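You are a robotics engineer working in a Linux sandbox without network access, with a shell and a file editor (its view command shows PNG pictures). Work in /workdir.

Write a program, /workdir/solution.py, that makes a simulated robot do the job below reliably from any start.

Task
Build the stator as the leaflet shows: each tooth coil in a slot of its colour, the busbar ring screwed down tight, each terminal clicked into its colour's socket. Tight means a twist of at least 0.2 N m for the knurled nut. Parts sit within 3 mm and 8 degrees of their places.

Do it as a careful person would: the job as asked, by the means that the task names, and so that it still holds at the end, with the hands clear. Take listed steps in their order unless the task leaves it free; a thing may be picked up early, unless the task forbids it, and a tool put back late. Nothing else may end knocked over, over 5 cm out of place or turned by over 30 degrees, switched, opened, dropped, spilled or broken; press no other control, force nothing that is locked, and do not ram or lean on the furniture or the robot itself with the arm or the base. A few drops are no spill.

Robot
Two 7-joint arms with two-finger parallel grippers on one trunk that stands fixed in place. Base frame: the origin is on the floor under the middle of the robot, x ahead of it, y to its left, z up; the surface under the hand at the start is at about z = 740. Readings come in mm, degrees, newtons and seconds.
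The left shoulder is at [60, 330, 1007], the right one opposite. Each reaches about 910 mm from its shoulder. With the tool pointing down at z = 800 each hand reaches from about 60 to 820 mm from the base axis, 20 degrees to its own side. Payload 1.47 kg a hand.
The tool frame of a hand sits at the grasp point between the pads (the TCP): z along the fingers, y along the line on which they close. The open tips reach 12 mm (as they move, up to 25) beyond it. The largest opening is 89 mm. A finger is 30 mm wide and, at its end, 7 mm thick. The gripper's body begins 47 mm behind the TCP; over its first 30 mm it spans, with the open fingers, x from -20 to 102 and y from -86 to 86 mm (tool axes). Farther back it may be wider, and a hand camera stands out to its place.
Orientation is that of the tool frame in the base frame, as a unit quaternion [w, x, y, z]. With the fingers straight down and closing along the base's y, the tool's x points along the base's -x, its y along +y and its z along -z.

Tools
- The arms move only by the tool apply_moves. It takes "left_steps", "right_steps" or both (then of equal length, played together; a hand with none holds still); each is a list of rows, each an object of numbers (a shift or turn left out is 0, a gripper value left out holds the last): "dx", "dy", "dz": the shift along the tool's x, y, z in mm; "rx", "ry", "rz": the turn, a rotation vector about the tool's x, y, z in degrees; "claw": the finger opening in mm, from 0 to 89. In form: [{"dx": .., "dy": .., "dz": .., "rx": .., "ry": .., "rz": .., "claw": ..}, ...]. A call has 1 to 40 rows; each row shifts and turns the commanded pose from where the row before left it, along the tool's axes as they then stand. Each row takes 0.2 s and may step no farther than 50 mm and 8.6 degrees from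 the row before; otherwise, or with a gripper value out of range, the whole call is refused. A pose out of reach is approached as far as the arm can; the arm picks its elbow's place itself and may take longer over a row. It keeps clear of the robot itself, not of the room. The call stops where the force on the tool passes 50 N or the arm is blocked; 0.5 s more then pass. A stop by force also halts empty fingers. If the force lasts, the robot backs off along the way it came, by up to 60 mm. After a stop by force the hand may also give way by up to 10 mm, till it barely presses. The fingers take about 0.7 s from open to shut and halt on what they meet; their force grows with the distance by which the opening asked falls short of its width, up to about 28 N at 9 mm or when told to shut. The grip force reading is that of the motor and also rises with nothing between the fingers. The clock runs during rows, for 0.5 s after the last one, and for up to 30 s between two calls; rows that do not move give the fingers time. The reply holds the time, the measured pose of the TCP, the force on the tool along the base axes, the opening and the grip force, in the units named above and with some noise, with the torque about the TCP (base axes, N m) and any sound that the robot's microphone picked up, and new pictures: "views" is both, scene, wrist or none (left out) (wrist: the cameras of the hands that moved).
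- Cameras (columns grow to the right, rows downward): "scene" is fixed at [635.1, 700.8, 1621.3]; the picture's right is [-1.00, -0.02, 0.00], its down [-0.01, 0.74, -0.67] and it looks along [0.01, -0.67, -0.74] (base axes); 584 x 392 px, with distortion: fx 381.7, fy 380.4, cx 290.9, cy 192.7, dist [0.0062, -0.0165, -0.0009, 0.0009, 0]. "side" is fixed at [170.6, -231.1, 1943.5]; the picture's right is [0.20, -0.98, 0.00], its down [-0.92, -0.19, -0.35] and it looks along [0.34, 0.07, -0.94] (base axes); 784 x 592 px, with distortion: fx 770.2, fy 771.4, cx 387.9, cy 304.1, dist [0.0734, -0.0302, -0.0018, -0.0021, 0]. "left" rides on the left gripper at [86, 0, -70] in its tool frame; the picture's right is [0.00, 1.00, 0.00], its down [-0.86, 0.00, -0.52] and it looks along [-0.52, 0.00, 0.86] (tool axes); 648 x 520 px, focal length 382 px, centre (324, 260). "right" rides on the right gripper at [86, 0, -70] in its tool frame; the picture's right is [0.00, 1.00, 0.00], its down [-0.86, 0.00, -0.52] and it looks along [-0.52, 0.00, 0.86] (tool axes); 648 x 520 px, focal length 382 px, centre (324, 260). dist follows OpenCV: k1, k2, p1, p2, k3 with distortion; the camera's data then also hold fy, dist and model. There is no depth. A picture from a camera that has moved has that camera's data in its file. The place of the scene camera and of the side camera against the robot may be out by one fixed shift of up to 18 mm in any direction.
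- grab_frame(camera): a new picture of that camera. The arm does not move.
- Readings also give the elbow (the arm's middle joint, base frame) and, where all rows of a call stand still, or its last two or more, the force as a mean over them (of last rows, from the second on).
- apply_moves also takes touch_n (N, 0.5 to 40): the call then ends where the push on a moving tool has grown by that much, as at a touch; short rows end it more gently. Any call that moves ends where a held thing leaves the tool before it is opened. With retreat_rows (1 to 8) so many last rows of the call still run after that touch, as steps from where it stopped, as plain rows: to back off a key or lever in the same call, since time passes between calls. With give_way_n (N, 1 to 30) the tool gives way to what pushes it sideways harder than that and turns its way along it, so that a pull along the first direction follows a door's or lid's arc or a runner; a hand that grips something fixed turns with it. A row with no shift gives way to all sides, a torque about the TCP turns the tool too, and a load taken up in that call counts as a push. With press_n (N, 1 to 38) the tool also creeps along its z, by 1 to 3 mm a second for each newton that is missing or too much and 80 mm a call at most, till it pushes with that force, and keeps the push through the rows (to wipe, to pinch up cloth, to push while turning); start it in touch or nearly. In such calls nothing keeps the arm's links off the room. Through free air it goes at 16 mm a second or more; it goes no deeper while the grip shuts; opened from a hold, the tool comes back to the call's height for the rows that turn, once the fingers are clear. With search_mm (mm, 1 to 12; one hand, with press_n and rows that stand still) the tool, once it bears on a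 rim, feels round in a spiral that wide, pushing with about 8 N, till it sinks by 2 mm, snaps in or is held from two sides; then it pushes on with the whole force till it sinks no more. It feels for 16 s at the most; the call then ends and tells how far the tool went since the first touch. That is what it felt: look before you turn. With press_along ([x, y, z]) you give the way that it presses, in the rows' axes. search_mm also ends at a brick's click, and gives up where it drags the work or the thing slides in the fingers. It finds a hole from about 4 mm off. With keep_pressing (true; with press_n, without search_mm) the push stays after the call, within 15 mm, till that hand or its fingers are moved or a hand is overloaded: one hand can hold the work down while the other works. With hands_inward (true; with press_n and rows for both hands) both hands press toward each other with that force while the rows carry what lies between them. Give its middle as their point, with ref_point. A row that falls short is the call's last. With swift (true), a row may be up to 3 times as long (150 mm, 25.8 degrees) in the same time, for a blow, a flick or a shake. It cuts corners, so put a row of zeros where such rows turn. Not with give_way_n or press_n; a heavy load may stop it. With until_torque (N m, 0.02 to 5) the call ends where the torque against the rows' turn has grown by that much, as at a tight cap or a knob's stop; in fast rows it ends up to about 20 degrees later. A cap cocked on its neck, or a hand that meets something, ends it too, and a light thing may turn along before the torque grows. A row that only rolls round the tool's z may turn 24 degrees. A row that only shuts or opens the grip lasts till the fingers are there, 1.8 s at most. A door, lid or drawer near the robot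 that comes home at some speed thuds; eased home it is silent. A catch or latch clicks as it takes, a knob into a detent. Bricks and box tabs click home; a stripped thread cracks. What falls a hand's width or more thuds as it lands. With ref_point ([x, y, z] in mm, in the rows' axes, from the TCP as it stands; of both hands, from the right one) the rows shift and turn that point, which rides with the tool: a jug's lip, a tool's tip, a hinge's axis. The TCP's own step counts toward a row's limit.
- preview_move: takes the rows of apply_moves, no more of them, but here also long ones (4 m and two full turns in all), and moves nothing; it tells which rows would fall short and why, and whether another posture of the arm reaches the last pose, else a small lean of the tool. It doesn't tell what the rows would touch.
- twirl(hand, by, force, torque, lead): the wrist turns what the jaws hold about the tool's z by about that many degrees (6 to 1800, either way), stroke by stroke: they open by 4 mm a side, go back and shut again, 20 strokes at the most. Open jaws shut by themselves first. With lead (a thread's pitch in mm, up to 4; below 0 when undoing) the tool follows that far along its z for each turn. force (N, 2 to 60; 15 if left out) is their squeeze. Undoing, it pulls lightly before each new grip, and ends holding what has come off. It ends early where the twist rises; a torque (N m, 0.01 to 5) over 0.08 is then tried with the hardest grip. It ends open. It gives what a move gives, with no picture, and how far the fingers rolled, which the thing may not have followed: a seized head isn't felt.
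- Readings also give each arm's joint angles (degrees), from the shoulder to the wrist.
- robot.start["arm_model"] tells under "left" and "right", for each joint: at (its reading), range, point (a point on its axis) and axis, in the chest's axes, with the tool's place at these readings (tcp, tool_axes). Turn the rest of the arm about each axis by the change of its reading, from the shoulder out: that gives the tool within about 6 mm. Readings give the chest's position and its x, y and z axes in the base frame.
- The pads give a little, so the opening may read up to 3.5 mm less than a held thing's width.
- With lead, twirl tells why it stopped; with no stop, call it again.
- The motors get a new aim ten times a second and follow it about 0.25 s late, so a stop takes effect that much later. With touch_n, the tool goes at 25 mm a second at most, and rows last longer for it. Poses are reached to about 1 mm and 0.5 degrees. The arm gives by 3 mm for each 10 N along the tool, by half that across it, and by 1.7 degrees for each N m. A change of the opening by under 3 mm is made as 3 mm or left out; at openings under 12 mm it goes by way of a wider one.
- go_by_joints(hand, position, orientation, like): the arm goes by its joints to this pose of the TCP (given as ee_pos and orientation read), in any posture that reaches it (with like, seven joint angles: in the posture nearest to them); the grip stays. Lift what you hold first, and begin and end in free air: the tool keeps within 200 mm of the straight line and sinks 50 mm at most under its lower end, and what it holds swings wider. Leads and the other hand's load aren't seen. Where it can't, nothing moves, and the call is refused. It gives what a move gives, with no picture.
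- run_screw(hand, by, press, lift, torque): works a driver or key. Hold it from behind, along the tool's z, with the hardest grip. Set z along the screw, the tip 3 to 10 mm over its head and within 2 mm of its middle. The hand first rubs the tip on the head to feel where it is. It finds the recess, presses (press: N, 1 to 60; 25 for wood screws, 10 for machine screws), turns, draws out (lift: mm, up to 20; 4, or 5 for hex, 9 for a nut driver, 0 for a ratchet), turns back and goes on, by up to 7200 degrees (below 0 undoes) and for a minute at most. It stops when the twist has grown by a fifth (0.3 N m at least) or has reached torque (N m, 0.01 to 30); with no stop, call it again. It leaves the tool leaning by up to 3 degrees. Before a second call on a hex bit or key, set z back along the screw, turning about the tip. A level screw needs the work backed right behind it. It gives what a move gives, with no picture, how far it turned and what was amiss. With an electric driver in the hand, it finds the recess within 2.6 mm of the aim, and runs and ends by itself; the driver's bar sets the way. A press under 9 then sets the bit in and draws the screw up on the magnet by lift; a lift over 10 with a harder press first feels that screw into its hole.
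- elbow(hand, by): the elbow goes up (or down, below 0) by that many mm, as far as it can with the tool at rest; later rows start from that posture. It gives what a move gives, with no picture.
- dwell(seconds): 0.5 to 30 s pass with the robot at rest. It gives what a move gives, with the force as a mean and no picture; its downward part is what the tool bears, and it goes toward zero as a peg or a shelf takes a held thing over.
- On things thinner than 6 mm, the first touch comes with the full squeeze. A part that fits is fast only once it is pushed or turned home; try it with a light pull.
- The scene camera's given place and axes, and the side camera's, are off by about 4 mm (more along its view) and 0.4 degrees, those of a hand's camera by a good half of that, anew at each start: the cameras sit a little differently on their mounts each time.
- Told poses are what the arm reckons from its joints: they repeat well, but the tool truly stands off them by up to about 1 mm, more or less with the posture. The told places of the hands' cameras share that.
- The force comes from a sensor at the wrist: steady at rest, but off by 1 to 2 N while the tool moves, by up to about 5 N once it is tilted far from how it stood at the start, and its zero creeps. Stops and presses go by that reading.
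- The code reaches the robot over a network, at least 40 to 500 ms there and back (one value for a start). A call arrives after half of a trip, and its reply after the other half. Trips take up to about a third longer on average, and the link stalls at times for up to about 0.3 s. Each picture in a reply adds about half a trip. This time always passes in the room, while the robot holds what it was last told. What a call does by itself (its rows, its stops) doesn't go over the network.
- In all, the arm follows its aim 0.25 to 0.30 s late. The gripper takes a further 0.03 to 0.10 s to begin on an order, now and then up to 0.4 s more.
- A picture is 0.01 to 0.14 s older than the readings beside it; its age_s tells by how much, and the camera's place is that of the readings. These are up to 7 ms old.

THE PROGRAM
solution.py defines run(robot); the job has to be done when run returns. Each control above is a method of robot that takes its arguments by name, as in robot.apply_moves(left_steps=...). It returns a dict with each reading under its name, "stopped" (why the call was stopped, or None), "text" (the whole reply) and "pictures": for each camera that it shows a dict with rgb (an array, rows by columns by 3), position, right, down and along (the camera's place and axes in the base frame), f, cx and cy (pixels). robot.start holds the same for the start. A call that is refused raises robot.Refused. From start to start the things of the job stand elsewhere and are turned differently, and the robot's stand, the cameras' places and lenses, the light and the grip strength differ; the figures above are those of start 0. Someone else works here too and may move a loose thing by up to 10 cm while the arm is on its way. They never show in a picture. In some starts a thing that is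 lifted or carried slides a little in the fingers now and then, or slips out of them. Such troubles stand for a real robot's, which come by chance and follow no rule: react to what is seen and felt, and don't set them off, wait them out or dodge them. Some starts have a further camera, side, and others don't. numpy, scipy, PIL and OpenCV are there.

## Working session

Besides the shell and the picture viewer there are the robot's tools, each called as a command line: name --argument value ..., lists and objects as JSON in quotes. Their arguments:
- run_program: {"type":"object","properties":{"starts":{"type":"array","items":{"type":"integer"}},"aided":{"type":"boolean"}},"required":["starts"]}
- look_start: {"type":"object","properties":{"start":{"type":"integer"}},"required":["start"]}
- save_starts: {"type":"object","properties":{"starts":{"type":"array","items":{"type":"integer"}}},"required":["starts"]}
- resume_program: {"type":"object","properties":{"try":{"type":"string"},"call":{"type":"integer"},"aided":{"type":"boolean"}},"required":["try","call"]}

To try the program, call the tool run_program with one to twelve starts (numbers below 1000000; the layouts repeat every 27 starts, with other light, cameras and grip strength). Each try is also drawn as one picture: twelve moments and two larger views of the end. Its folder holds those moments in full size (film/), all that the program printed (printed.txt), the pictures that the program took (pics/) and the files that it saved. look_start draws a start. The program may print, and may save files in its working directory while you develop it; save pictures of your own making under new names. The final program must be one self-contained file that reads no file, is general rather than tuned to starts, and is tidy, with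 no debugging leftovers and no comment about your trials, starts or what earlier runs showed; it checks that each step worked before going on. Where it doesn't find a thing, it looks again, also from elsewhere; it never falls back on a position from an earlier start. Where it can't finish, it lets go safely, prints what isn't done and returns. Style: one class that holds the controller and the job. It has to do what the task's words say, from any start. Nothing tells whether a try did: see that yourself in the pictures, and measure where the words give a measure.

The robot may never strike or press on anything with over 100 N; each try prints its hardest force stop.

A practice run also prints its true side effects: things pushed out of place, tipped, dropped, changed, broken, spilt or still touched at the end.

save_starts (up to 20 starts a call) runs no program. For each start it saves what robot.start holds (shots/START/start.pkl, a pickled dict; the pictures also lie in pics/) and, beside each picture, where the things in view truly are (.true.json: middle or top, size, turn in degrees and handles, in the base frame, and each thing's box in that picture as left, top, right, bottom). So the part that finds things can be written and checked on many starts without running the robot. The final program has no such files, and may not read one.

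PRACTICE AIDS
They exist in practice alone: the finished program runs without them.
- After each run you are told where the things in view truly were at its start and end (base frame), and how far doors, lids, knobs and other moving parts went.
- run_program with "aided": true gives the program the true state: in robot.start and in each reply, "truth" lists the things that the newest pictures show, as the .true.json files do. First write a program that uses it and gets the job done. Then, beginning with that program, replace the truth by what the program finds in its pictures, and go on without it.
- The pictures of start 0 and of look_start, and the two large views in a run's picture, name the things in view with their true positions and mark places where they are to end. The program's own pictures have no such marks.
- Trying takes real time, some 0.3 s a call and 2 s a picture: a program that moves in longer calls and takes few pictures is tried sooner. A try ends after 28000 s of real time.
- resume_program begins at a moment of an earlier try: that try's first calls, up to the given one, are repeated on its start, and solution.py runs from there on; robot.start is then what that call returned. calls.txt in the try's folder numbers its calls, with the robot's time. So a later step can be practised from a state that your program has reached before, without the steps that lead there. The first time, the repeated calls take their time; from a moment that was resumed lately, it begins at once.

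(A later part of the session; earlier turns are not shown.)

run_program --starts '[1,2,3,4,7,8,12,13,19,21,22,25]' --aided true

```text
start 1: the program ran to its end; ended at 32 s after 20 calls; force stops 0; side effects: none; picture: runs/010_start1/film.png
truly, at the start (base frame, mm): red tooth coil middle [723.0, -69.0, 771.0], turned -118.0 degrees; yellow tooth coil middle [431.0, -272.0, 771.0], turned 28.0 degrees; blue tooth coil middle [736.0, 371.0, 771.0], turned -153.0 degrees; red tooth coil middle [730.0, -155.0, 771.0], turned 24.0 degrees; yellow tooth coil middle [562.0, 337.0, 771.0], turned -7.0 degrees; blue tooth coil middle [615.0, 271.0, 771.0], turned -83.0 degrees; red tooth coil middle [747.0, 17.0, 771.0], turned -159.0 degrees; yellow tooth coil middle [567.0, 79.0, 771.0], turned -97.0 degrees; blue tooth coil middle [666.0, -278.0, 771.0], turned -65.0 degrees; busbar ring middle [721.0, -458.0, 746.0], turned -88.0 degrees; knurled nut middle [451.0, 89.0, 747.0], turned -138.0 degrees; knurled nut middle [481.0, 180.0, 747.0], turned -14.0 degrees; red terminal middle [591.0, 438.0, 747.0], turned -38.0 degrees; yellow terminal middle [634.0, 90.0, 747.0], turned -119.0 degrees; blue terminal middle [802.0, 197.0, 747.0], turned -137.0 degrees
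truly, at the end (base frame, mm): red tooth coil middle [723.0, -69.0, 771.0], turned -118.0 degrees; yellow tooth coil middle [431.0, -272.0, 771.0], turned 28.0 degrees; blue tooth coil middle [736.0, 371.0, 771.0], turned -153.0 degrees; red tooth coil middle [730.0, -155.0, 771.0], turned 24.0 degrees; yellow tooth coil middle [562.0, 337.0, 771.0], turned -7.0 degrees; blue tooth coil middle [615.0, 271.0, 771.0], turned -83.0 degrees; red tooth coil middle [747.0, 17.0, 771.0], turned -159.0 degrees; yellow tooth coil middle [567.0, 79.0, 771.0], turned -97.0 degrees; blue tooth coil middle [666.0, -278.0, 771.0], turned -65.0 degrees; busbar ring middle [721.0, -458.0, 746.0], turned -88.0 degrees; knurled nut middle [451.0, 89.0, 747.0], turned -138.0 degrees; knurled nut middle [481.0, 180.0, 747.0], turned -14.0 degrees; red terminal middle [591.0, 438.0, 747.0], turned -38.0 degrees; yellow terminal middle [634.0, 90.0, 747.0], turned -119.0 degrees; blue terminal middle [802.0, 197.0, 747.0], turned -137.0 degrees
gj left [ 380.  560. 1090.] ike 0.0 [-36. -16.  -0. 113.  -0.  83.  -1.] err [ 0.   0.  -0.1] [-0.33 -0.1  -0.06] stop None q [-35.4, -16.1, -0.4, 113.3, 0.1, 82.9, -0.7] t 3.5
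gj right [ 380. -560. 1090.] ike 0.0 [-36. -16.  -0. 113.  -0.  83.  -1.] err [-0.2  0.   0.3] [ 0.18 -0.18  0.17] stop None q [-33.7, -16.1, -1.8, 113.2, -0.3, 83.0, -0.3] t 7.0
gj left [ 662.3  450.  1105.7] ike 0.0 [-13.   4.  -0. 101.  10.  45. -18.] err [ 0.5 -0.5 -0.3] [ 0.03 -0.15 -0.11] stop None q [-21.2, 4.2, 8.5, 101.1, 8.3, 44.8, -17.1] t 8.7
gj left [ 443.1  450.  1114.8] ike 0.0 [-21. -30.   0. 127.   8.  65. -23.] err [-0.1  0.3  0.3] [ 0.02  0.04 -0.11] stop None q [-23.3, -29.7, 1.6, 126.6, 9.0, 64.6, -24.2] t 11.2
gj left [ 443.1  150.  1114.8] ike 0.0 [ 30. -24.   0. 122. -11.  65.  33.] err [-0.6 -0.7  0.2] [ 0.15 -0.19 -0.21] stop None q [30.6, -24.4, -0.3, 122.2, -11.1, 65.4, 33.6] t 14.3
gj left [ 662.3  150.  1105.7] ike 0.0 [ 19.   8.  -0.  96. -14.  47.  26.] err [0.3 0.7 0.2] [ 0.06 -0.15 -0.22] stop None q [24.3, 7.8, -5.3, 96.1, -12.4, 47.5, 25.5] t 16.6
gj left [ 380.  560. 1090.] ike 0.0 [-36. -16.  -0. 113.  -0.  83.  -1.] err [-0.7  0.7 -0.7] [ 0.03 -0.11 -0.02] stop None q [-36.0, -16.1, 0.1, 113.4, 0.0, 82.8, -0.8] t 19.4
gj right [ 662.3 -450.  1105.7] ike 0.0 [-13.   4.  -0. 101.  10.  45. -18.] err [ 0.2  0.8 -0. ] [-0.03 -0.26  0.11] stop None q [-19.8, 4.4, 7.0, 100.8, 8.5, 45.2, -17.2] t 20.9
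gj right [ 443.1 -450.  1114.8] ike 0.0 [-21. -30.   0. 127.   8.  65. -23.] err [-0.4 -0.6 -0. ] [-0.11  0.17 -0.02] stop None q [-22.1, -29.9, 0.7, 126.9, 8.3, 64.3, -23.8] t 23.3
gj right [ 443.1 -150.  1114.8] ike 0.0 [ 30. -25.   0. 122. -11.  65.  33.] err [0.2 0.7 0.1] [-0.25  0.15  0.07] stop None q [29.0, -24.4, 1.0, 122.3, -10.7, 65.0, 33.2] t 26.2
gj right [ 662.3 -150.  1105.7] ike 0.0 [ 19.   8.  -0.  97. -13.  47.  26.] err [0.3 0.2 0.5] [ 0.19 -0.26  0.17] stop None q [22.8, 7.8, -3.7, 96.1, -12.4, 47.4, 25.5] t 28.5
gj right [ 380. -560. 1090.] ike 0.0 [-36. -16.  -0. 113.  -0.  83.  -1.] err [ 0.9  0.5 -0.4] [0.03 0.11 0.02] stop None q [-34.0, -16.3, -1.3, 113.6, -0.4, 82.5, -0.2] t 32.0

start 2: the program ran to its end; ended at 41 s after 20 calls; force stops 0; side effects: none; picture: runs/010_start2/film.png
truly, at the start (base frame, mm): red tooth coil middle [599.0, 329.0, 771.0], turned -85.0 degrees; yellow tooth coil middle [612.0, -543.0, 771.0], turned -42.0 degrees; blue tooth coil middle [421.0, 94.0, 771.0], turned 52.0 degrees; red tooth coil middle [565.0, -324.0, 771.0], turned -166.0 degrees; yellow tooth coil middle [560.0, 246.0, 771.0], turned -150.0 degrees; blue tooth coil middle [602.0, 436.0, 771.0], turned -82.0 degrees; red tooth coil middle [779.0, 345.0, 771.0], turned -141.0 degrees; yellow tooth coil middle [618.0, 87.0, 771.0], turned 62.0 degrees; blue tooth coil middle [496.0, -242.0, 771.0], turned -75.0 degrees; busbar ring middle [687.0, -351.0, 746.0], turned 84.0 degrees; knurled nut middle [712.0, 39.0, 747.0], turned 172.0 degrees; knurled nut middle [741.0, 261.0, 747.0], turned -36.0 degrees; red terminal middle [592.0, 193.0, 747.0], turned -128.0 degrees; yellow terminal middle [658.0, 327.0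, 747.0], turned 119.0 degrees; blue terminal middle [777.0, 200.0, 747.0], turned 135.0 degrees; terminal holder middle [715.0, 160.0, 747.0], turned -90.0 degrees
truly, at the end (base frame, mm): red tooth coil middle [599.0, 329.0, 771.0], turned -85.0 degrees; yellow tooth coil middle [612.0, -543.0, 771.0], turned -42.0 degrees; blue tooth coil middle [421.0, 94.0, 771.0], turned 52.0 degrees; red tooth coil middle [565.0, -324.0, 771.0], turned -166.0 degrees; yellow tooth coil middle [560.0, 246.0, 771.0], turned -150.0 degrees; blue tooth coil middle [602.0, 436.0, 771.0], turned -82.0 degrees; red tooth coil middle [779.0, 345.0, 771.0], turned -141.0 degrees; yellow tooth coil middle [618.0, 87.0, 771.0], turned 62.0 degrees; blue tooth coil middle [496.0, -242.0, 771.0], turned -75.0 degrees; busbar ring middle [687.0, -351.0, 746.0], turned 84.0 degrees; knurled nut middle [712.0, 39.0, 747.0], turned 172.0 degrees; knurled nut middle [741.0, 261.0, 747.0], turned -36.0 degrees; red terminal middle [592.0, 193.0, 747.0], turned -128.0 degrees; yellow terminal middle [658.0, 327.0, 747.0], turned 119.0 degrees; blue terminal middle [777.0, 200.0, 747.0], turned 135.0 degrees
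gj left [ 380.  560. 1090.] ike 0.0 [-36. -16.  -0. 113.  -0.  83.  -1.] err [ 0.1  0.1 -0.3] [-0.07 -0.14 -0.17] stop None q [-33.3, -16.0, -2.0, 113.2, -0.5, 83.0, -0.2] t 3.9
gj right [ 380. -560. 1090.] ike 0.0 [-36. -16.  -0. 113.  -0.  83.  -1.] err [ 0.1 -0.3  0.1] [ 0.22 -0.07 -0.09] stop None q [-34.5, -16.2, -1.1, 113.4, -0.1, 82.8, -0.7] t 7.6
gj left [ 662.3  450.  1105.7] ike 0.0 [-13.   4.  -0. 101.  10.  45. -18.] err [-0.5  0.6 -0.1] [-0.11 -0.04 -0.03] stop None q [-19.6, 4.1, 6.6, 101.3, 9.0, 44.7, -17.8] t 10.2
gj left [ 443.1  450.  1114.8] ike 0.0 [-21. -30.   0. 127.   8.  64. -23.] err [-0.2  0.5  0.2] [ 0.15  0.15 -0.21] stop None q [-21.9, -29.9, 0.6, 126.8, 8.2, 64.3, -23.5] t 14.0
gj left [ 443.1  150.  1114.8] ike 0.0 [ 30. -25.   0. 122. -11.  65.  33.] err [ 0.2 -0.8 -0.5] [ 0.04  0.04 -0.23] stop None q [30.7, -24.4, -0.4, 122.3, -11.2, 65.1, 33.7] t 17.4
gj left [ 662.3  150.  1105.7] ike 0.0 [ 19.   8.  -0.  97. -13.  47.  26.] err [-0.  -0.4 -0.3] [ 0.17 -0.15 -0.19] stop None q [24.5, 7.7, -5.4, 96.5, -12.6, 47.2, 25.8] t 20.1
gj left [ 380.  560. 1090.] ike 0.0 [-36. -16.  -0. 113.  -0.  83.  -1.] err [ 0.7 -0.7  0.2] [ 0.03 -0.11  0.2 ] stop None q [-34.0, -16.1, -1.3, 113.3, -0.4, 82.9, -0.3] t 24.1
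gj right [ 662.3 -450.  1105.7] ike 0.0 [-13.   4.  -0. 101.  10.  45. -18.] err [0.6 0.3 0.8] [-0.22 -0.15 -0.06] stop None q [-20.4, 4.3, 7.7, 100.8, 8.3, 45.0, -17.1] t 26.0
gj right [ 443.1 -450.  1114.8] ike 0.0 [-21. -30.   0. 127.   8.  64. -23.] err [-0.3 -0.2 -0.2] [0.21 0.04 0.15] stop None q [-22.6, -29.6, 1.1, 126.6, 8.7, 64.7, -23.9] t 29.6
gj right [ 443.1 -150.  1114.8] ike 0.0 [ 30. -25.   0. 122. -11.  65.  33.] err [-0.2  0.7 -0.1] [0.11 0.15 0.02] stop None q [30.6, -24.6, -0.3, 122.6, -11.1, 64.8, 33.5] t 33.8
gj right [ 662.3 -150.  1105.7] ike 0.0 [ 19.   8.  -0.  97. -13.  47.  26.] err [-0.  -0.3  0.2] [ 0.08 -0.26  0.14] stop None q [24.2, 7.7, -5.2, 96.2, -12.2, 47.5, 25.3] t 36.6
gj right [ 380. -560. 1090.] ike 0.0 [-36. -16.  -0. 113.  -0.  83.  -1.] err [ 1.1  0.3 -0.3] [-0.22  0.07  0.02] stop None q [-34.1, -16.2, -1.1, 113.5, -0.5, 82.6, -0.2] t 40.5

start 3: the program ran to its end; ended at 38 s after 20 calls; force stops 0; side effects: none; picture: runs/010_start3/film.png
truly, at the start (base frame, mm): red tooth coil middle [530.0, -42.0, 771.0], turned -77.0 degrees; yellow tooth coil middle [772.0, 41.0, 771.0], turned 157.0 degrees; blue tooth coil middle [345.0, 170.0, 771.0], turned -19.0 degrees; red tooth coil middle [397.0, -35.0, 771.0], turned 90.0 degrees; yellow tooth coil middle [775.0, 503.0, 771.0], turned -86.0 degrees; blue tooth coil middle [737.0, 245.0, 771.0], turned -7.0 degrees; red tooth coil middle [705.0, 136.0, 771.0], turned 46.0 degrees; yellow tooth coil middle [530.0, 543.0, 771.0], turned 139.0 degrees; blue tooth coil middle [704.0, -1.0, 771.0], turned 123.0 degrees; busbar ring middle [615.0, -289.0, 746.0], turned 133.0 degrees; knurled nut middle [652.0, 301.0, 747.0], turned 58.0 degrees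; knurled nut middle [438.0, 385.0, 747.0], turned -153.0 degrees; red terminal middle [774.0, 334.0, 747.0], turned -174.0 degrees; yellow terminal middle [684.0, 485.0, 747.0], turned 23.0 degrees; blue terminal middle [515.0, 242.0, 747.0], turned 6.0 degrees
truly, at the end (base frame, mm): red tooth coil middle [530.0, -42.0, 771.0], turned -77.0 degrees; yellow tooth coil middle [772.0, 41.0, 771.0], turned 157.0 degrees; blue tooth coil middle [345.0, 170.0, 771.0], turned -19.0 degrees; red tooth coil middle [397.0, -35.0, 771.0], turned 90.0 degrees; yellow tooth coil middle [775.0, 503.0, 771.0], turned -86.0 degrees; blue tooth coil middle [737.0, 245.0, 771.0], turned -7.0 degrees; red tooth coil middle [705.0, 136.0, 771.0], turned 46.0 degrees; yellow tooth coil middle [530.0, 543.0, 771.0], turned 139.0 degrees; blue tooth coil middle [704.0, -1.0, 771.0], turned 123.0 degrees; busbar ring middle [615.0, -289.0, 746.0], turned 133.0 degrees; knurled nut middle [652.0, 301.0, 747.0], turned 58.0 degrees; knurled nut middle [438.0, 385.0, 747.0], turned -153.0 degrees; red terminal middle [774.0, 334.0, 747.0], turned -174.0 degrees; yellow terminal middle [684.0, 485.0, 747.0], turned 23.0 degrees; blue terminal middle [515.0, 242.0, 747.0], turned 6.0 degrees
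gj left [ 380.  560. 1090.] ike 0.0 [-36. -16.  -0. 113.  -0.  83.  -1.] err [0.1 0.7 0.1] [ 0.07  0.14 -0.02] stop None q [-34.3, -16.2, -1.2, 113.4, -0.5, 82.7, -0.4] t 3.9
gj right [ 380. -560. 1090.] ike 0.0 [-36. -16.  -0. 113.  -0.  83.  -1.] err [ 0.  -0.7  0.3] [-0.04  0.25  0.17] stop None q [-34.1, -16.3, -1.4, 113.5, -0.4, 82.6, -0.3] t 7.4
gj left [ 662.3  450.  1105.7] ike 0.0 [-13.   4.  -0. 101.  10.  45. -18.] err [-0.1 -0.4 -0.4] [ 0.11 -0.4   0.03] stop None q [-20.3, 4.4, 7.5, 100.8, 8.2, 45.3, -17.2] t 8.9
gj left [ 443.1  450.  1114.8] ike 0.0 [-21. -30.   0. 127.   8.  64. -23.] err [ 0.4 -0.6 -0.6] [-0.11  0.15 -0.02] stop None q [-22.5, -29.8, 1.1, 126.9, 8.7, 64.3, -24.0] t 12.1
gj left [ 443.1  150.  1114.8] ike 0.0 [ 30. -24.   0. 122. -11.  65.  33.] err [0.1 0.  0.2] [ 0.09 -0.08  0.13] stop None q [30.6, -24.3, -0.4, 122.2, -11.1, 65.3, 33.2] t 15.8
gj left [ 662.3  150.  1105.7] ike 0.0 [ 19.   8.  -0.  96. -13.  47.  26.] err [ 0.5 -0.1 -0.5] [-0.06 -0.26  0.22] stop None q [24.2, 7.9, -5.3, 96.1, -12.1, 47.4, 25.0] t 18.3
gj left [ 380.  560. 1090.] ike 0.0 [-36. -16.  -0. 113.  -0.  83.  -1.] err [-0.3  0.1  0.3] [0.04 0.25 0.09] stop None q [-34.3, -16.5, -1.2, 113.6, -0.3, 82.6, -0.5] t 21.2
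gj right [ 662.3 -450.  1105.7] ike 0.0 [-13.   4.  -0. 101.  10.  45. -18.] err [-1.  -1.7 -0.4] [0.11 0.1  0.03] stop None q [-20.3, 4.0, 7.2, 101.5, 9.1, 44.5, -18.0] t 23.6
gj right [ 443.1 -450.  1114.8] ike 0.0 [-21. -30.   0. 127.   8.  64. -23.] err [ 0.4  0.  -0.1] [-0.15  0.28  0.21] stop None q [-22.3, -29.9, 1.0, 126.9, 8.5, 64.2, -23.6] t 27.5
gj right [ 443.1 -150.  1114.8] ike 0.0 [ 30. -25.   0. 122. -11.  65.  33.] err [-0.2  0.6 -0.1] [-0.25  0.15  0.07] stop None q [31.0, -24.5, -0.5, 122.4, -11.5, 65.2, 33.9] t 31.1
gj right [ 662.3 -150.  1105.7] ike 0.0 [ 19.   8.  -0.  97. -13.  47.  26.] err [-0.4 -0.2  0.5] [-0.06  0.1   0.22] stop None q [24.6, 7.5, -5.6, 96.7, -12.7, 47.0, 25.7] t 34.2
gj right [ 380. -560. 1090.] ike 0.0 [-36. -16.  -0. 113.  -0.  83.  -1.] err [-0.6 -0.3 -0.5] [-0.07 -0.22  0.17] stop None q [-34.2, -16.2, -1.3, 113.4, -0.5, 82.9, -0.3] t 37.9

start 4: the program ran to its end; ended at 35 s after 20 calls; force stops 0; side effects: none; picture: runs/010_start4/film.png
truly, at the start (base frame, mm): red tooth coil middle [619.0, 301.0, 771.0], turned 149.0 degrees; yellow tooth coil middle [562.0, -100.0, 771.0], turned -59.0 degrees; blue tooth coil middle [739.0, 178.0, 771.0], turned -74.0 degrees; red tooth coil middle [680.0, -96.0, 771.0], turned 173.0 degrees; yellow tooth coil middle [563.0, 542.0, 771.0], turned 3.0 degrees; blue tooth coil middle [849.0, 385.0, 771.0], turned -86.0 degrees; red tooth coil middle [629.0, -60.0, 771.0], turned 99.0 degrees; yellow tooth coil middle [611.0, 398.0, 771.0], turned -2.0 degrees; blue tooth coil middle [746.0, -15.0, 771.0], turned 103.0 degrees; busbar ring middle [720.0, -268.0, 746.0], turned 154.0 degrees; knurled nut middle [571.0, 492.0, 747.0], turned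 174.0 degrees; knurled nut middle [536.0, 363.0, 747.0], turned 23.0 degrees; red terminal middle [721.0, 59.0, 747.0], turned 101.0 degrees; yellow terminal middle [366.0, 428.0, 747.0], turned 177.0 degrees; blue terminal middle [758.0, 487.0, 747.0], turned 175.0 degrees
truly, at the end (base frame, mm): red tooth coil middle [619.0, 301.0, 771.0], turned 149.0 degrees; yellow tooth coil middle [562.0, -100.0, 771.0], turned -59.0 degrees; blue tooth coil middle [739.0, 178.0, 771.0], turned -74.0 degrees; red tooth coil middle [680.0, -96.0, 771.0], turned 173.0 degrees; yellow tooth coil middle [563.0, 542.0, 771.0], turned 3.0 degrees; blue tooth coil middle [849.0, 385.0, 771.0], turned -86.0 degrees; red tooth coil middle [629.0, -60.0, 771.0], turned 99.0 degrees; yellow tooth coil middle [611.0, 398.0, 771.0], turned -2.0 degrees; blue tooth coil middle [746.0, -15.0, 771.0], turned 103.0 degrees; busbar ring middle [720.0, -268.0, 746.0], turned 154.0 degrees; knurled nut middle [571.0, 492.0, 747.0], turned 174.0 degrees; knurled nut middle [536.0, 363.0, 747.0], turned 23.0 degrees; red terminal middle [721.0, 59.0, 747.0], turned 101.0 degrees; yellow terminal middle [366.0, 428.0, 747.0], turned 177.0 degrees; blue terminal middle [758.0, 487.0, 747.0], turned 175.0 degrees
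gj left [ 380.  560. 1090.] ike 0.0 [-36. -16.  -0. 113.  -0.  83.  -1.] err [-0.4  0.  -0.2] [ 0.14 -0.07  0.09] stop None q [-34.1, -16.2, -1.2, 113.4, -0.5, 82.9, -0.3] t 3.9
gj right [ 380. -560. 1090.] ike 0.0 [-36. -16.  -0. 113.  -0.  83.  -1.] err [-0.5 -0.5  0.1] [ 0.14  0.07 -0.09] stop None q [-34.0, -16.2, -1.6, 113.4, -0.2, 82.8, -0.6] t 7.4
gj left [ 662.3  450.  1105.7] ike 0.0 [-13.   4.  -0. 101.  10.  45. -18.] err [-0.8  0.7 -0.2] [ 0.06  0.21 -0.22] stop None q [-20.3, 3.9, 7.3, 101.5, 8.8, 44.4, -17.5] t 9.8
gj left [ 443.1  450.  1114.8] ike 0.0 [-21. -30.   0. 127.   8.  64. -23.] err [-0.5  0.  -0.3] [-0.21  0.15 -0.15] stop None q [-22.4, -29.8, 0.8, 126.8, 8.7, 64.5, -23.9] t 13.1
gj left [ 443.1  150.  1114.8] ike 0.0 [ 30. -25.   0. 122. -11.  65.  33.] err [-0.  -0.6 -0.3] [0.09 0.04 0.13] stop None q [30.7, -24.4, -0.3, 122.3, -11.2, 65.1, 33.5] t 16.0
gj left [ 662.3  150.  1105.7] ike 0.0 [ 19.   8.  -0.  97. -13.  47.  26.] err [ 0.3  0.4 -0.5] [ 0.03 -0.15 -0.11] stop None q [24.3, 7.7, -5.4, 96.4, -12.3, 47.2, 25.3] t 18.4
gj left [ 380.  560. 1090.] ike 0.0 [-36. -16.  -0. 113.  -0.  83.  -1.] err [ 0.   0.4 -0.4] [0.11 0.03 0.31] stop None q [-34.1, -16.2, -1.3, 113.5, -0.5, 82.7, -0.6] t 21.3
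gj right [ 662.3 -450.  1105.7] ike 0.0 [-13.   4.  -0. 101.  10.  45. -18.] err [-0.7 -1.5  0.1] [-0.17 -0.15  0.19] stop None q [-20.1, 4.1, 7.1, 101.1, 8.5, 44.9, -17.4] t 23.7
gj right [ 443.1 -450.  1114.8] ike 0.0 [-21. -30.   0. 127.   8.  64. -23.] err [ 0.2 -0.2  0.5] [-0.15  0.39  0.21] stop None q [-22.2, -29.9, 0.9, 126.9, 8.5, 64.1, -23.7] t 26.8
gj right [ 443.1 -150.  1114.8] ike 0.0 [ 30. -25.   0. 122. -11.  65.  33.] err [-0.   0.6  0.3] [0.11 0.15 0.02] stop None q [30.6, -24.5, -0.4, 122.5, -11.1, 64.9, 33.4] t 29.6
gj right [ 662.3 -150.  1105.7] ike 0.0 [ 19.   8.  -0.  97. -13.  47.  26.] err [-0.  -0.6 -0.1] [ 0.  -0.4  0. ] stop None q [24.2, 7.8, -5.3, 96.2, -12.2, 47.6, 25.2] t 31.9
gj right [ 380. -560. 1090.] ike 0.0 [-36. -16.  -0. 113.  -0.  83.  -1.] err [0.  0.2 0.1] [ 0.03  0.11 -0.2 ] stop None q [-34.3, -16.4, -1.1, 113.6, -0.3, 82.6, -0.6] t 35.4

start 7: the program ran to its end; ended at 34 s after 20 calls; force stops 0; side effects: none; picture: runs/010_start7/film.png
truly, at the start (base frame, mm): red tooth coil middle [355.0, 53.0, 771.0], turned 21.0 degrees; yellow tooth coil middle [589.0, -451.0, 771.0], turned 5.0 degrees; blue tooth coil middle [842.0, 137.0, 771.0], turned 31.0 degrees; red tooth coil middle [508.0, -280.0, 771.0], turned 6.0 degrees; yellow tooth coil middle [585.0, 145.0, 771.0], turned -47.0 degrees; blue tooth coil middle [475.0, 284.0, 771.0], turned 10.0 degrees; red tooth coil middle [555.0, 255.0, 771.0], turned -99.0 degrees; yellow tooth coil middle [657.0, 318.0, 771.0], turned -70.0 degrees; blue tooth coil middle [435.0, -265.0, 771.0], turned 71.0 degrees; busbar ring middle [723.0, -401.0, 746.0], turned -90.0 degrees; knurled nut middle [734.0, 382.0, 747.0], turned -125.0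 degrees; knurled nut middle [749.0, 258.0, 747.0], turned -88.0 degrees; red terminal middle [532.0, 100.0, 747.0], turned 132.0 degrees; yellow terminal middle [730.0, -3.0, 747.0], turned 169.0 degrees; blue terminal middle [643.0, 150.0, 747.0], turned -5.0 degrees
truly, at the end (base frame, mm): red tooth coil middle [355.0, 53.0, 771.0], turned 21.0 degrees; yellow tooth coil middle [589.0, -451.0, 771.0], turned 5.0 degrees; blue tooth coil middle [842.0, 137.0, 771.0], turned 31.0 degrees; red tooth coil middle [508.0, -280.0, 771.0], turned 6.0 degrees; yellow tooth coil middle [585.0, 145.0, 771.0], turned -47.0 degrees; blue tooth coil middle [475.0, 284.0, 771.0], turned 10.0 degrees; red tooth coil middle [555.0, 255.0, 771.0], turned -99.0 degrees; yellow tooth coil middle [657.0, 318.0, 771.0], turned -70.0 degrees; blue tooth coil middle [435.0, -265.0, 771.0], turned 71.0 degrees; busbar ring middle [723.0, -401.0, 746.0], turned -90.0 degrees; knurled nut middle [734.0, 382.0, 747.0], turned -125.0 degrees; knurled nut middle [749.0, 258.0, 747.0], turned -88.0 degrees; red terminal middle [532.0, 100.0, 747.0], turned 132.0 degrees; yellow terminal middle [730.0, -3.0, 747.0], turned 169.0 degrees; blue terminal middle [643.0, 150.0, 747.0], turned -5.0 degrees
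gj left [ 380.  560. 1090.] ike 0.0 [-36. -16.  -0. 113.  -0.  83.  -1.] err [ 0.1  0.3 -0.3] [-0.01 -0.36 -0.17] stop None q [-33.5, -15.9, -1.9, 113.1, -0.5, 83.1, -0.2] t 3.6
gj right [ 380. -560. 1090.] ike 0.0 [-36. -16.  -0. 113.  -0.  83.  -1.] err [ 0.2 -0.4  0.1] [-0.07 -0.22  0.02] stop None q [-35.5, -16.0, -0.1, 113.2, -0.1, 83.0, -0.6] t 7.2
gj left [ 662.3  450.  1105.7] ike 0.0 [-13.   4.  -0. 101.  10.  45. -18.] err [ 0.4 -1.  -0.1] [-0.22 -0.51 -0.06] stop None q [-19.5, 4.5, 6.8, 100.5, 8.6, 45.5, -17.3] t 8.8
gj left [ 443.1  450.  1114.8] ike 0.0 [-21. -30.   0. 127.   8.  64. -23.] err [-0.   0.2 -0.3] [-0.09  0.39 -0.13] stop None q [-21.9, -29.9, 0.5, 127.0, 8.4, 64.1, -23.8] t 11.2
gj left [ 443.1  150.  1114.8] ike 0.0 [ 30. -24.   0. 122. -11.  65.  33.] err [ 0.1 -0.6  0.3] [ 0.09 -0.19  0.13] stop None q [28.9, -24.3, 1.0, 122.2, -10.5, 65.3, 32.8] t 14.1
gj left [ 662.3  150.  1105.7] ike 0.0 [ 19.   8.  -0.  97. -13.  47.  26.] err [ 0.4 -0.1 -0.7] [-0.06 -0.15  0.22] stop None q [22.6, 7.7, -3.6, 96.5, -12.6, 47.0, 25.3] t 16.7
gj left [ 380.  560. 1090.] ike 0.0 [-36. -16.  -0. 113.  -0.  83.  -1.] err [-0.2  0.2 -0.4] [-0.4   0.12 -0.02] stop None q [-34.1, -16.4, -1.6, 113.6, 0.0, 82.6, -0.7] t 19.5
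gj right [ 662.3 -450.  1105.7] ike 0.0 [-13.   4.  -0. 101.  10.  45. -18.] err [0.2 0.9 0.7] [-0.08 -0.26 -0.14] stop None q [-21.3, 4.3, 8.6, 100.7, 8.3, 45.2, -17.2] t 21.1
gj right [ 443.1 -450.  1114.8] ike 0.0 [-21. -30.   0. 127.   8.  65. -23.] err [0.5 1.1 0.2] [ 0.09 -0.08  0.13] stop None q [-21.6, -29.6, 0.5, 126.5, 8.1, 64.6, -23.3] t 24.4
gj right [ 443.1 -150.  1114.8] ike 0.0 [ 30. -25.   0. 122. -11.  65.  33.] err [-0.   0.3  0.5] [-0.34  0.15 -0.06] stop None q [30.8, -24.4, -0.4, 122.3, -11.5, 65.2, 33.7] t 28.1
gj right [ 662.3 -150.  1105.7] ike 0.0 [ 19.   8.  -0.  97. -13.  47.  26.] err [ 0.9 -0.2  0.1] [-0.14 -0.15  0.08] stop None q [24.4, 7.8, -5.4, 96.2, -12.4, 47.4, 25.5] t 30.4
gj right [ 380. -560. 1090.] ike 0.0 [-36. -16.  -0. 113.  -0.  83.  -1.] err [-0.8  0.  -0.2] [0.18 0.18 0.02] stop None q [-36.4, -16.5, 0.5, 113.8, 0.3, 82.5, -1.0] t 33.5

start 8: the program ran to its end; ended at 35 s after 20 calls; force stops 0; side effects: none; picture: runs/010_start8/film.png
truly, at the start (base frame, mm): red tooth coil middle [630.0, 212.0, 771.0], turned -31.0 degrees; yellow tooth coil middle [700.0, -138.0, 771.0], turned -62.0 degrees; blue tooth coil middle [893.0, 292.0, 771.0], turned -33.0 degrees; red tooth coil middle [423.0, -211.0, 771.0], turned -44.0 degrees; yellow tooth coil middle [707.0, 381.0, 771.0], turned -141.0 degrees; blue tooth coil middle [780.0, 237.0, 771.0], turned -114.0 degrees; red tooth coil middle [752.0, 151.0, 771.0], turned -113.0 degrees; yellow tooth coil middle [733.0, 81.0, 771.0], turned 72.0 degrees; blue tooth coil middle [359.0, -278.0, 771.0], turned 122.0 degrees; busbar ring middle [729.0, -357.0, 746.0], turned 114.0 degrees; knurled nut middle [592.0, 494.0, 747.0], turned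 -123.0 degrees; knurled nut middle [434.0, 308.0, 747.0], turned -116.0 degrees; red terminal middle [782.0, 293.0, 747.0], turned -171.0 degrees; yellow terminal middle [615.0, 330.0, 747.0], turned -104.0 degrees; blue terminal middle [779.0, -25.0, 747.0], turned 145.0 degrees
truly, at the end (base frame, mm): red tooth coil middle [630.0, 212.0, 771.0], turned -31.0 degrees; yellow tooth coil middle [700.0, -138.0, 771.0], turned -62.0 degrees; blue tooth coil middle [893.0, 292.0, 771.0], turned -33.0 degrees; red tooth coil middle [423.0, -211.0, 771.0], turned -44.0 degrees; yellow tooth coil middle [707.0, 381.0, 771.0], turned -141.0 degrees; blue tooth coil middle [780.0, 237.0, 771.0], turned -114.0 degrees; red tooth coil middle [752.0, 151.0, 771.0], turned -113.0 degrees; yellow tooth coil middle [733.0, 81.0, 771.0], turned 72.0 degrees; blue tooth coil middle [359.0, -278.0, 771.0], turned 122.0 degrees; busbar ring middle [729.0, -357.0, 746.0], turned 114.0 degrees; knurled nut middle [592.0, 494.0, 747.0], turned -123.0 degrees; knurled nut middle [434.0, 308.0, 747.0], turned -116.0 degrees; red terminal middle [782.0, 293.0, 747.0], turned -171.0 degrees; yellow terminal middle [615.0, 330.0, 747.0], turned -104.0 degrees; blue terminal middle [779.0, -25.0, 747.0], turned 145.0 degrees
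gj left [ 380.  560. 1090.] ike 0.0 [-36. -16.  -0. 113.  -0.  83.  -1.] err [ 0.  -0.1 -0.1] [ 0.25 -0.04 -0.02] stop None q [-31.9, -16.3, -3.1, 113.5, -1.0, 82.7, 0.2] t 3.4
gj right [ 380. -560. 1090.] ike 0.0 [-36. -16.  -0. 113.  -0.  83.  -1.] err [ 0.1 -0.1  0.1] [-0.07 -0.22 -0.09] stop None q [-34.1, -16.1, -1.3, 113.2, -0.5, 83.0, -0.4] t 6.9
gj left [ 662.3  450.  1105.7] ike 0.0 [-13.   4.  -0. 101.  10.  45. -18.] err [ 0.3 -0.5 -0.3] [ 0.11 -0.04  0.03] stop None q [-18.3, 4.1, 5.5, 101.2, 8.7, 44.6, -17.5] t 8.6
gj left [ 443.1  450.  1114.8] ike 0.0 [-21. -30.   0. 127.   8.  64. -23.] err [0.1 0.  0.5] [0.21 0.04 0.15] stop None q [-21.0, -29.8, 0.0, 126.8, 7.7, 64.3, -23.3] t 10.9
gj left [ 443.1  150.  1114.8] ike 0.0 [ 30. -24.   0. 122. -11.  65.  33.] err [ 0.1 -0.4  0.2] [ 0.23 -0.19  0.04] stop None q [30.6, -24.3, -0.3, 122.1, -11.2, 65.4, 33.4] t 13.8
gj left [ 662.3  150.  1105.7] ike 0.0 [ 19.   8.  -0.  97. -13.  47.  26.] err [-0.   0.1 -1. ] [ 0.08 -0.26  0.14] stop None q [24.3, 7.7, -5.3, 96.5, -12.5, 47.2, 25.3] t 16.2
gj left [ 380.  560. 1090.] ike 0.0 [-36. -16.  -0. 113.  -0.  83.  -1.] err [ 0.8 -1.1  0.1] [-0.14  0.07 -0.02] stop None q [-34.0, -16.3, -1.3, 113.5, -0.2, 82.7, -0.3] t 19.7
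gj right [ 662.3 -450.  1105.7] ike 0.0 [-13.   4.  -0. 101.  10.  45. -18.] err [-0.9 -1.  -0.2] [-0.17 -0.04  0.19] stop None q [-20.2, 4.0, 7.3, 101.3, 8.7, 44.6, -17.5] t 22.0
gj right [ 443.1 -450.  1114.8] ike 0.0 [-21. -30.   0. 127.   8.  64. -23.] err [-0.4  0.3  0.6] [-0.11  0.51 -0.02] stop None q [-22.3, -30.1, 0.9, 127.1, 8.6, 64.1, -23.9] t 25.1
gj right [ 443.1 -150.  1114.8] ike 0.0 [ 30. -25.   0. 122. -11.  65.  33.] err [0.2 0.1 0.1] [-0.13 -0.19  0.09] stop None q [29.1, -24.3, 0.8, 122.1, -10.5, 65.3, 33.0] t 28.6
gj right [ 662.3 -150.  1105.7] ike 0.0 [ 19.   8.  -0.  97. -13.  47.  26.] err [-0.8 -0.1  1.1] [-0.22 -0.15 -0.06] stop None q [23.1, 7.5, -3.9, 96.4, -12.9, 47.5, 25.7] t 31.6
gj right [ 380. -560. 1090.] ike 0.0 [-36. -16.  -0. 113.  -0.  83.  -1.] err [-0.3 -0.7  0.2] [0.21 0.29 0.17] stop None q [-34.2, -16.4, -1.5, 113.7, -0.3, 82.5, -0.4] t 35.2

start 12: the program ran to its end; ended at 35 s after 20 calls; force stops 0; side effects: none; picture: runs/010_start12/film.png
truly, at the start (base frame, mm): red tooth coil middle [554.0, 211.0, 771.0], turned 90.0 degrees; yellow tooth coil middle [483.0, -173.0, 771.0], turned -177.0 degrees; blue tooth coil middle [561.0, 281.0, 771.0], turned 138.0 degrees; red tooth coil middle [490.0, -264.0, 771.0], turned -55.0 degrees; yellow tooth coil middle [683.0, 504.0, 771.0], turned -68.0 degrees; blue tooth coil middle [714.0, 200.0, 771.0], turned -44.0 degrees; red tooth coil middle [602.0, 383.0, 771.0], turned -146.0 degrees; yellow tooth coil middle [513.0, 502.0, 771.0], turned -42.0 degrees; blue tooth coil middle [490.0, -116.0, 771.0], turned 135.0 degrees; busbar ring middle [691.0, -127.0, 746.0], turned 85.0 degrees; knurled nut middle [377.0, 157.0, 747.0], turned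 -103.0 degrees; knurled nut middle [786.0, 162.0, 747.0], turned 143.0 degrees; red terminal middle [634.0, 205.0, 747.0], turned -117.0 degrees; yellow terminal middle [749.0, 103.0, 747.0], turned -142.0 degrees; blue terminal middle [691.0, 426.0, 747.0], turned -144.0 degrees; terminal holder middle [715.0, 310.0, 747.0], turned -90.0 degrees
truly, at the end (base frame, mm): red tooth coil middle [554.0, 211.0, 771.0], turned 90.0 degrees; yellow tooth coil middle [483.0, -173.0, 771.0], turned -177.0 degrees; blue tooth coil middle [561.0, 281.0, 771.0], turned 138.0 degrees; red tooth coil middle [490.0, -264.0, 771.0], turned -55.0 degrees; yellow tooth coil middle [683.0, 504.0, 771.0], turned -68.0 degrees; blue tooth coil middle [714.0, 200.0, 771.0], turned -44.0 degrees; red tooth coil middle [602.0, 383.0, 771.0], turned -146.0 degrees; yellow tooth coil middle [513.0, 502.0, 771.0], turned -42.0 degrees; blue tooth coil middle [490.0, -116.0, 771.0], turned 135.0 degrees; busbar ring middle [691.0, -127.0, 746.0], turned 85.0 degrees; knurled nut middle [377.0, 157.0, 747.0], turned -103.0 degrees; knurled nut middle [786.0, 162.0, 747.0], turned 143.0 degrees; red terminal middle [634.0, 205.0, 747.0], turned -117.0 degrees; yellow terminal middle [749.0, 103.0, 747.0], turned -142.0 degrees; blue terminal middle [691.0, 426.0, 747.0], turned -144.0 degrees
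gj left [ 380.  560. 1090.] ike 0.0 [-36. -16.  -0. 113.  -0.  83.  -1.] err [ 0.2  0.3 -0.6] [-0.14  0.07 -0.17] stop None q [-34.2, -16.2, -1.3, 113.5, -0.3, 82.6, -0.2] t 3.5
gj right [ 380. -560. 1090.] ike 0.0 [-36. -16.  -0. 113.  -0.  83.  -1.] err [-0.4  0.1  0. ] [0.   0.   0.06] stop None q [-33.9, -16.3, -1.6, 113.5, -0.4, 82.8, -0.2] t 7.1
gj left [ 662.3  450.  1105.7] ike 0.0 [-13.   4.  -0. 101.  10.  45. -18.] err [ 0.5 -0.5 -0.1] [-0.14 -0.4   0.08] stop None q [-20.3, 4.5, 7.5, 100.5, 8.7, 45.5, -17.6] t 8.7
gj left [ 443.1  450.  1114.8] ike 0.0 [-21. -30.   0. 127.   8.  64. -23.] err [ 0.7 -0.3  0.1] [ 0.06  0.04 -0.34] stop None q [-22.5, -29.6, 1.2, 126.6, 8.6, 64.5, -23.6] t 12.0
gj left [ 443.1  150.  1114.8] ike 0.0 [ 30. -24.   0. 122. -11.  65.  33.] err [-0.4 -0.3 -0.4] [ 0.25 -0.08 -0.07] stop None q [30.7, -24.4, -0.4, 122.3, -11.3, 65.3, 33.7] t 15.7
gj left [ 662.3  150.  1105.7] ike 0.0 [ 19.   8.  -0.  97. -13.  47.  26.] err [ 0.4 -0.2  0.8] [-0.17 -0.26  0.19] stop None q [24.3, 7.8, -5.3, 96.0, -12.0, 47.6, 24.9] t 18.2
gj left [ 380.  560. 1090.] ike 0.0 [-36. -16.  -0. 113.  -0.  83.  -1.] err [ 0.8 -0.3 -0.3] [-0.03  0.11  0.2 ] stop None q [-33.8, -16.2, -1.5, 113.4, -0.4, 82.7, -0.5] t 21.8
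gj right [ 662.3 -450.  1105.7] ike 0.0 [-13.   4.  -0. 101.  10.  45. -18.] err [0.6 0.7 0.6] [ 0.11 -0.4   0.03] stop None q [-20.0, 4.5, 7.1, 100.5, 8.6, 45.5, -17.4] t 23.6
gj right [ 443.1 -450.  1114.8] ike 0.0 [-21. -30.   0. 127.   8.  64. -23.] err [-0.4 -0.9  0.5] [ 0.15  0.28 -0.21] stop None q [-22.1, -29.8, 0.6, 126.7, 8.5, 64.4, -24.2] t 26.1
gj right [ 443.1 -150.  1114.8] ike 0.0 [ 30. -25.   0. 122. -11.  65.  33.] err [-0.3  0.  -0.1] [-0.15 -0.08  0.21] stop None q [30.8, -24.4, -0.5, 122.3, -11.3, 65.3, 33.7] t 29.2
gj right [ 662.3 -150.  1105.7] ike 0.0 [ 19.   8.  -0.  97. -13.  47.  26.] err [ 0.1 -0.2  0.3] [ 0.25 -0.4  -0.05] stop None q [24.3, 7.7, -5.4, 96.2, -11.8, 47.4, 24.7] t 31.6
gj right [ 380. -560. 1090.] ike 0.0 [-36. -16.  -0. 113.  -0.  83.  -1.] err [0.6 0.8 0.2] [-0.07  0.14  0.02] stop None q [-34.2, -16.3, -1.1, 113.6, -0.4, 82.6, -0.2] t 35.2

start 13: the program ran to its end; ended at 31 s after 20 calls; force stops 0; side effects: none; picture: runs/010_start13/film.png
truly, at the start (base frame, mm): red tooth coil middle [460.0, -59.0, 771.0], turned -121.0 degrees; yellow tooth coil middle [683.0, -194.0, 771.0], turned 144.0 degrees; blue tooth coil middle [666.0, 321.0, 771.0], turned 1.0 degrees; red tooth coil middle [816.0, -88.0, 771.0], turned -73.0 degrees; yellow tooth coil middle [423.0, 300.0, 771.0], turned 152.0 degrees; blue tooth coil middle [498.0, 242.0, 771.0], turned -161.0 degrees; red tooth coil middle [604.0, 354.0, 771.0], turned -63.0 degrees; yellow tooth coil middle [669.0, 247.0, 771.0], turned 21.0 degrees; blue tooth coil middle [654.0, -257.0, 771.0], turned -152.0 degrees; busbar ring middle [772.0, -428.0, 746.0], turned -47.0 degrees; knurled nut middle [731.0, 323.0, 747.0], turned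 34.0 degrees; knurled nut middle [854.0, 245.0, 747.0], turned 175.0 degrees; red terminal middle [476.0, 399.0, 747.0], turned -55.0 degrees; yellow terminal middle [876.0, 313.0, 747.0], turned 122.0 degrees; blue terminal middle [643.0, 439.0, 747.0], turned -2.0 degrees
truly, at the end (base frame, mm): red tooth coil middle [460.0, -59.0, 771.0], turned -121.0 degrees; yellow tooth coil middle [683.0, -194.0, 771.0], turned 144.0 degrees; blue tooth coil middle [666.0, 321.0, 771.0], turned 1.0 degrees; red tooth coil middle [816.0, -88.0, 771.0], turned -73.0 degrees; yellow tooth coil middle [423.0, 300.0, 771.0], turned 152.0 degrees; blue tooth coil middle [498.0, 242.0, 771.0], turned -161.0 degrees; red tooth coil middle [604.0, 354.0, 771.0], turned -63.0 degrees; yellow tooth coil middle [669.0, 247.0, 771.0], turned 21.0 degrees; blue tooth coil middle [654.0, -257.0, 771.0], turned -152.0 degrees; busbar ring middle [772.0, -428.0, 746.0], turned -47.0 degrees; knurled nut middle [731.0, 323.0, 747.0], turned 34.0 degrees; knurled nut middle [854.0, 245.0, 747.0], turned 175.0 degrees; red terminal middle [476.0, 399.0, 747.0], turned -55.0 degrees; yellow terminal middle [876.0, 313.0, 747.0], turned 122.0 degrees; blue terminal middle [643.0, 439.0, 747.0], turned -2.0 degrees
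gj left [ 380.  560. 1090.] ike 0.0 [-36. -16.  -0. 113.  -0.  83.  -1.] err [ 0.1 -0.4 -0.1] [-0.03  0.11  0.2 ] stop None q [-31.8, -16.4, -3.2, 113.6, -1.0, 82.6, 0.0] t 3.4
gj right [ 380. -560. 1090.] ike 0.0 [-36. -16.  -0. 113.  -0.  83.  -1.] err [-0.4  0.2 -0.1] [ 0.07 -0.14  0.17] stop None q [-34.0, -16.2, -1.5, 113.4, -0.3, 82.8, -0.2] t 6.9
gj left [ 662.3  450.  1105.7] ike 0.0 [-13.   4.  -0. 101.  10.  45. -18.] err [ 0.6  0.1 -0.3] [-0.25 -0.26  0.05] stop None q [-18.3, 4.4, 5.3, 100.7, 9.1, 45.3, -17.9] t 8.4
gj left [ 443.1  450.  1114.8] ike 0.0 [-21. -30.   0. 127.   8.  64. -23.] err [-0.3 -0.2 -0.3] [ 0.15  0.15 -0.21] stop None q [-21.1, -29.9, 0.1, 126.9, 7.8, 64.3, -23.1] t 10.9
gj left [ 443.1  150.  1114.8] ike 0.0 [ 30. -24.   0. 122. -11.  65.  33.] err [ 0.5 -0.5  0.4] [ 0.36  0.04 -0.05] stop None q [30.5, -24.2, -0.2, 122.1, -11.3, 65.3, 33.7] t 13.7
gj left [ 662.3  150.  1105.7] ike 0.0 [ 19.   8.  -0.  96. -13.  47.  26.] err [ 0.4 -0.2 -0.9] [ 0.11 -0.04  0.03] stop None q [24.2, 7.7, -5.1, 96.6, -12.7, 46.9, 25.6] t 16.1
gj left [ 380.  560. 1090.] ike 0.0 [-36. -16.  -0. 113.  -0.  83.  -1.] err [-1.2  0.   0.3] [-0.21  0.29 -0.06] stop None q [-34.2, -16.7, -1.5, 113.9, -0.2, 82.4, -0.5] t 18.8
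gj right [ 662.3 -450.  1105.7] ike 0.0 [-13.   4.  -0. 101.  10.  45. -18.] err [ 0.6  0.  -0. ] [ 0.03  0.21 -0.11] stop None q [-20.1, 4.1, 7.3, 101.3, 8.8, 44.4, -17.7] t 20.4
gj right [ 443.1 -450.  1114.8] ike 0.0 [-21. -30.   0. 127.   8.  64. -23.] err [-0.1  0.   0.2] [-0.04  0.04  0.23] stop None q [-22.2, -29.7, 0.9, 126.7, 8.4, 64.5, -23.6] t 22.8
gj right [ 443.1 -150.  1114.8] ike 0.0 [ 30. -25.   0. 122. -11.  65.  33.] err [-0.1  0.4 -0.1] [-0.25  0.04  0.07] stop None q [30.3, -24.5, 0.0, 122.3, -11.3, 65.2, 33.6] t 25.7
gj right [ 662.3 -150.  1105.7] ike 0.0 [ 19.   8.  -0.  97. -13.  47.  26.] err [ 0.5 -0.2  0.3] [-0.25 -0.37  0.05] stop None q [24.1, 8.0, -5.0, 95.9, -12.4, 47.8, 25.4] t 27.9
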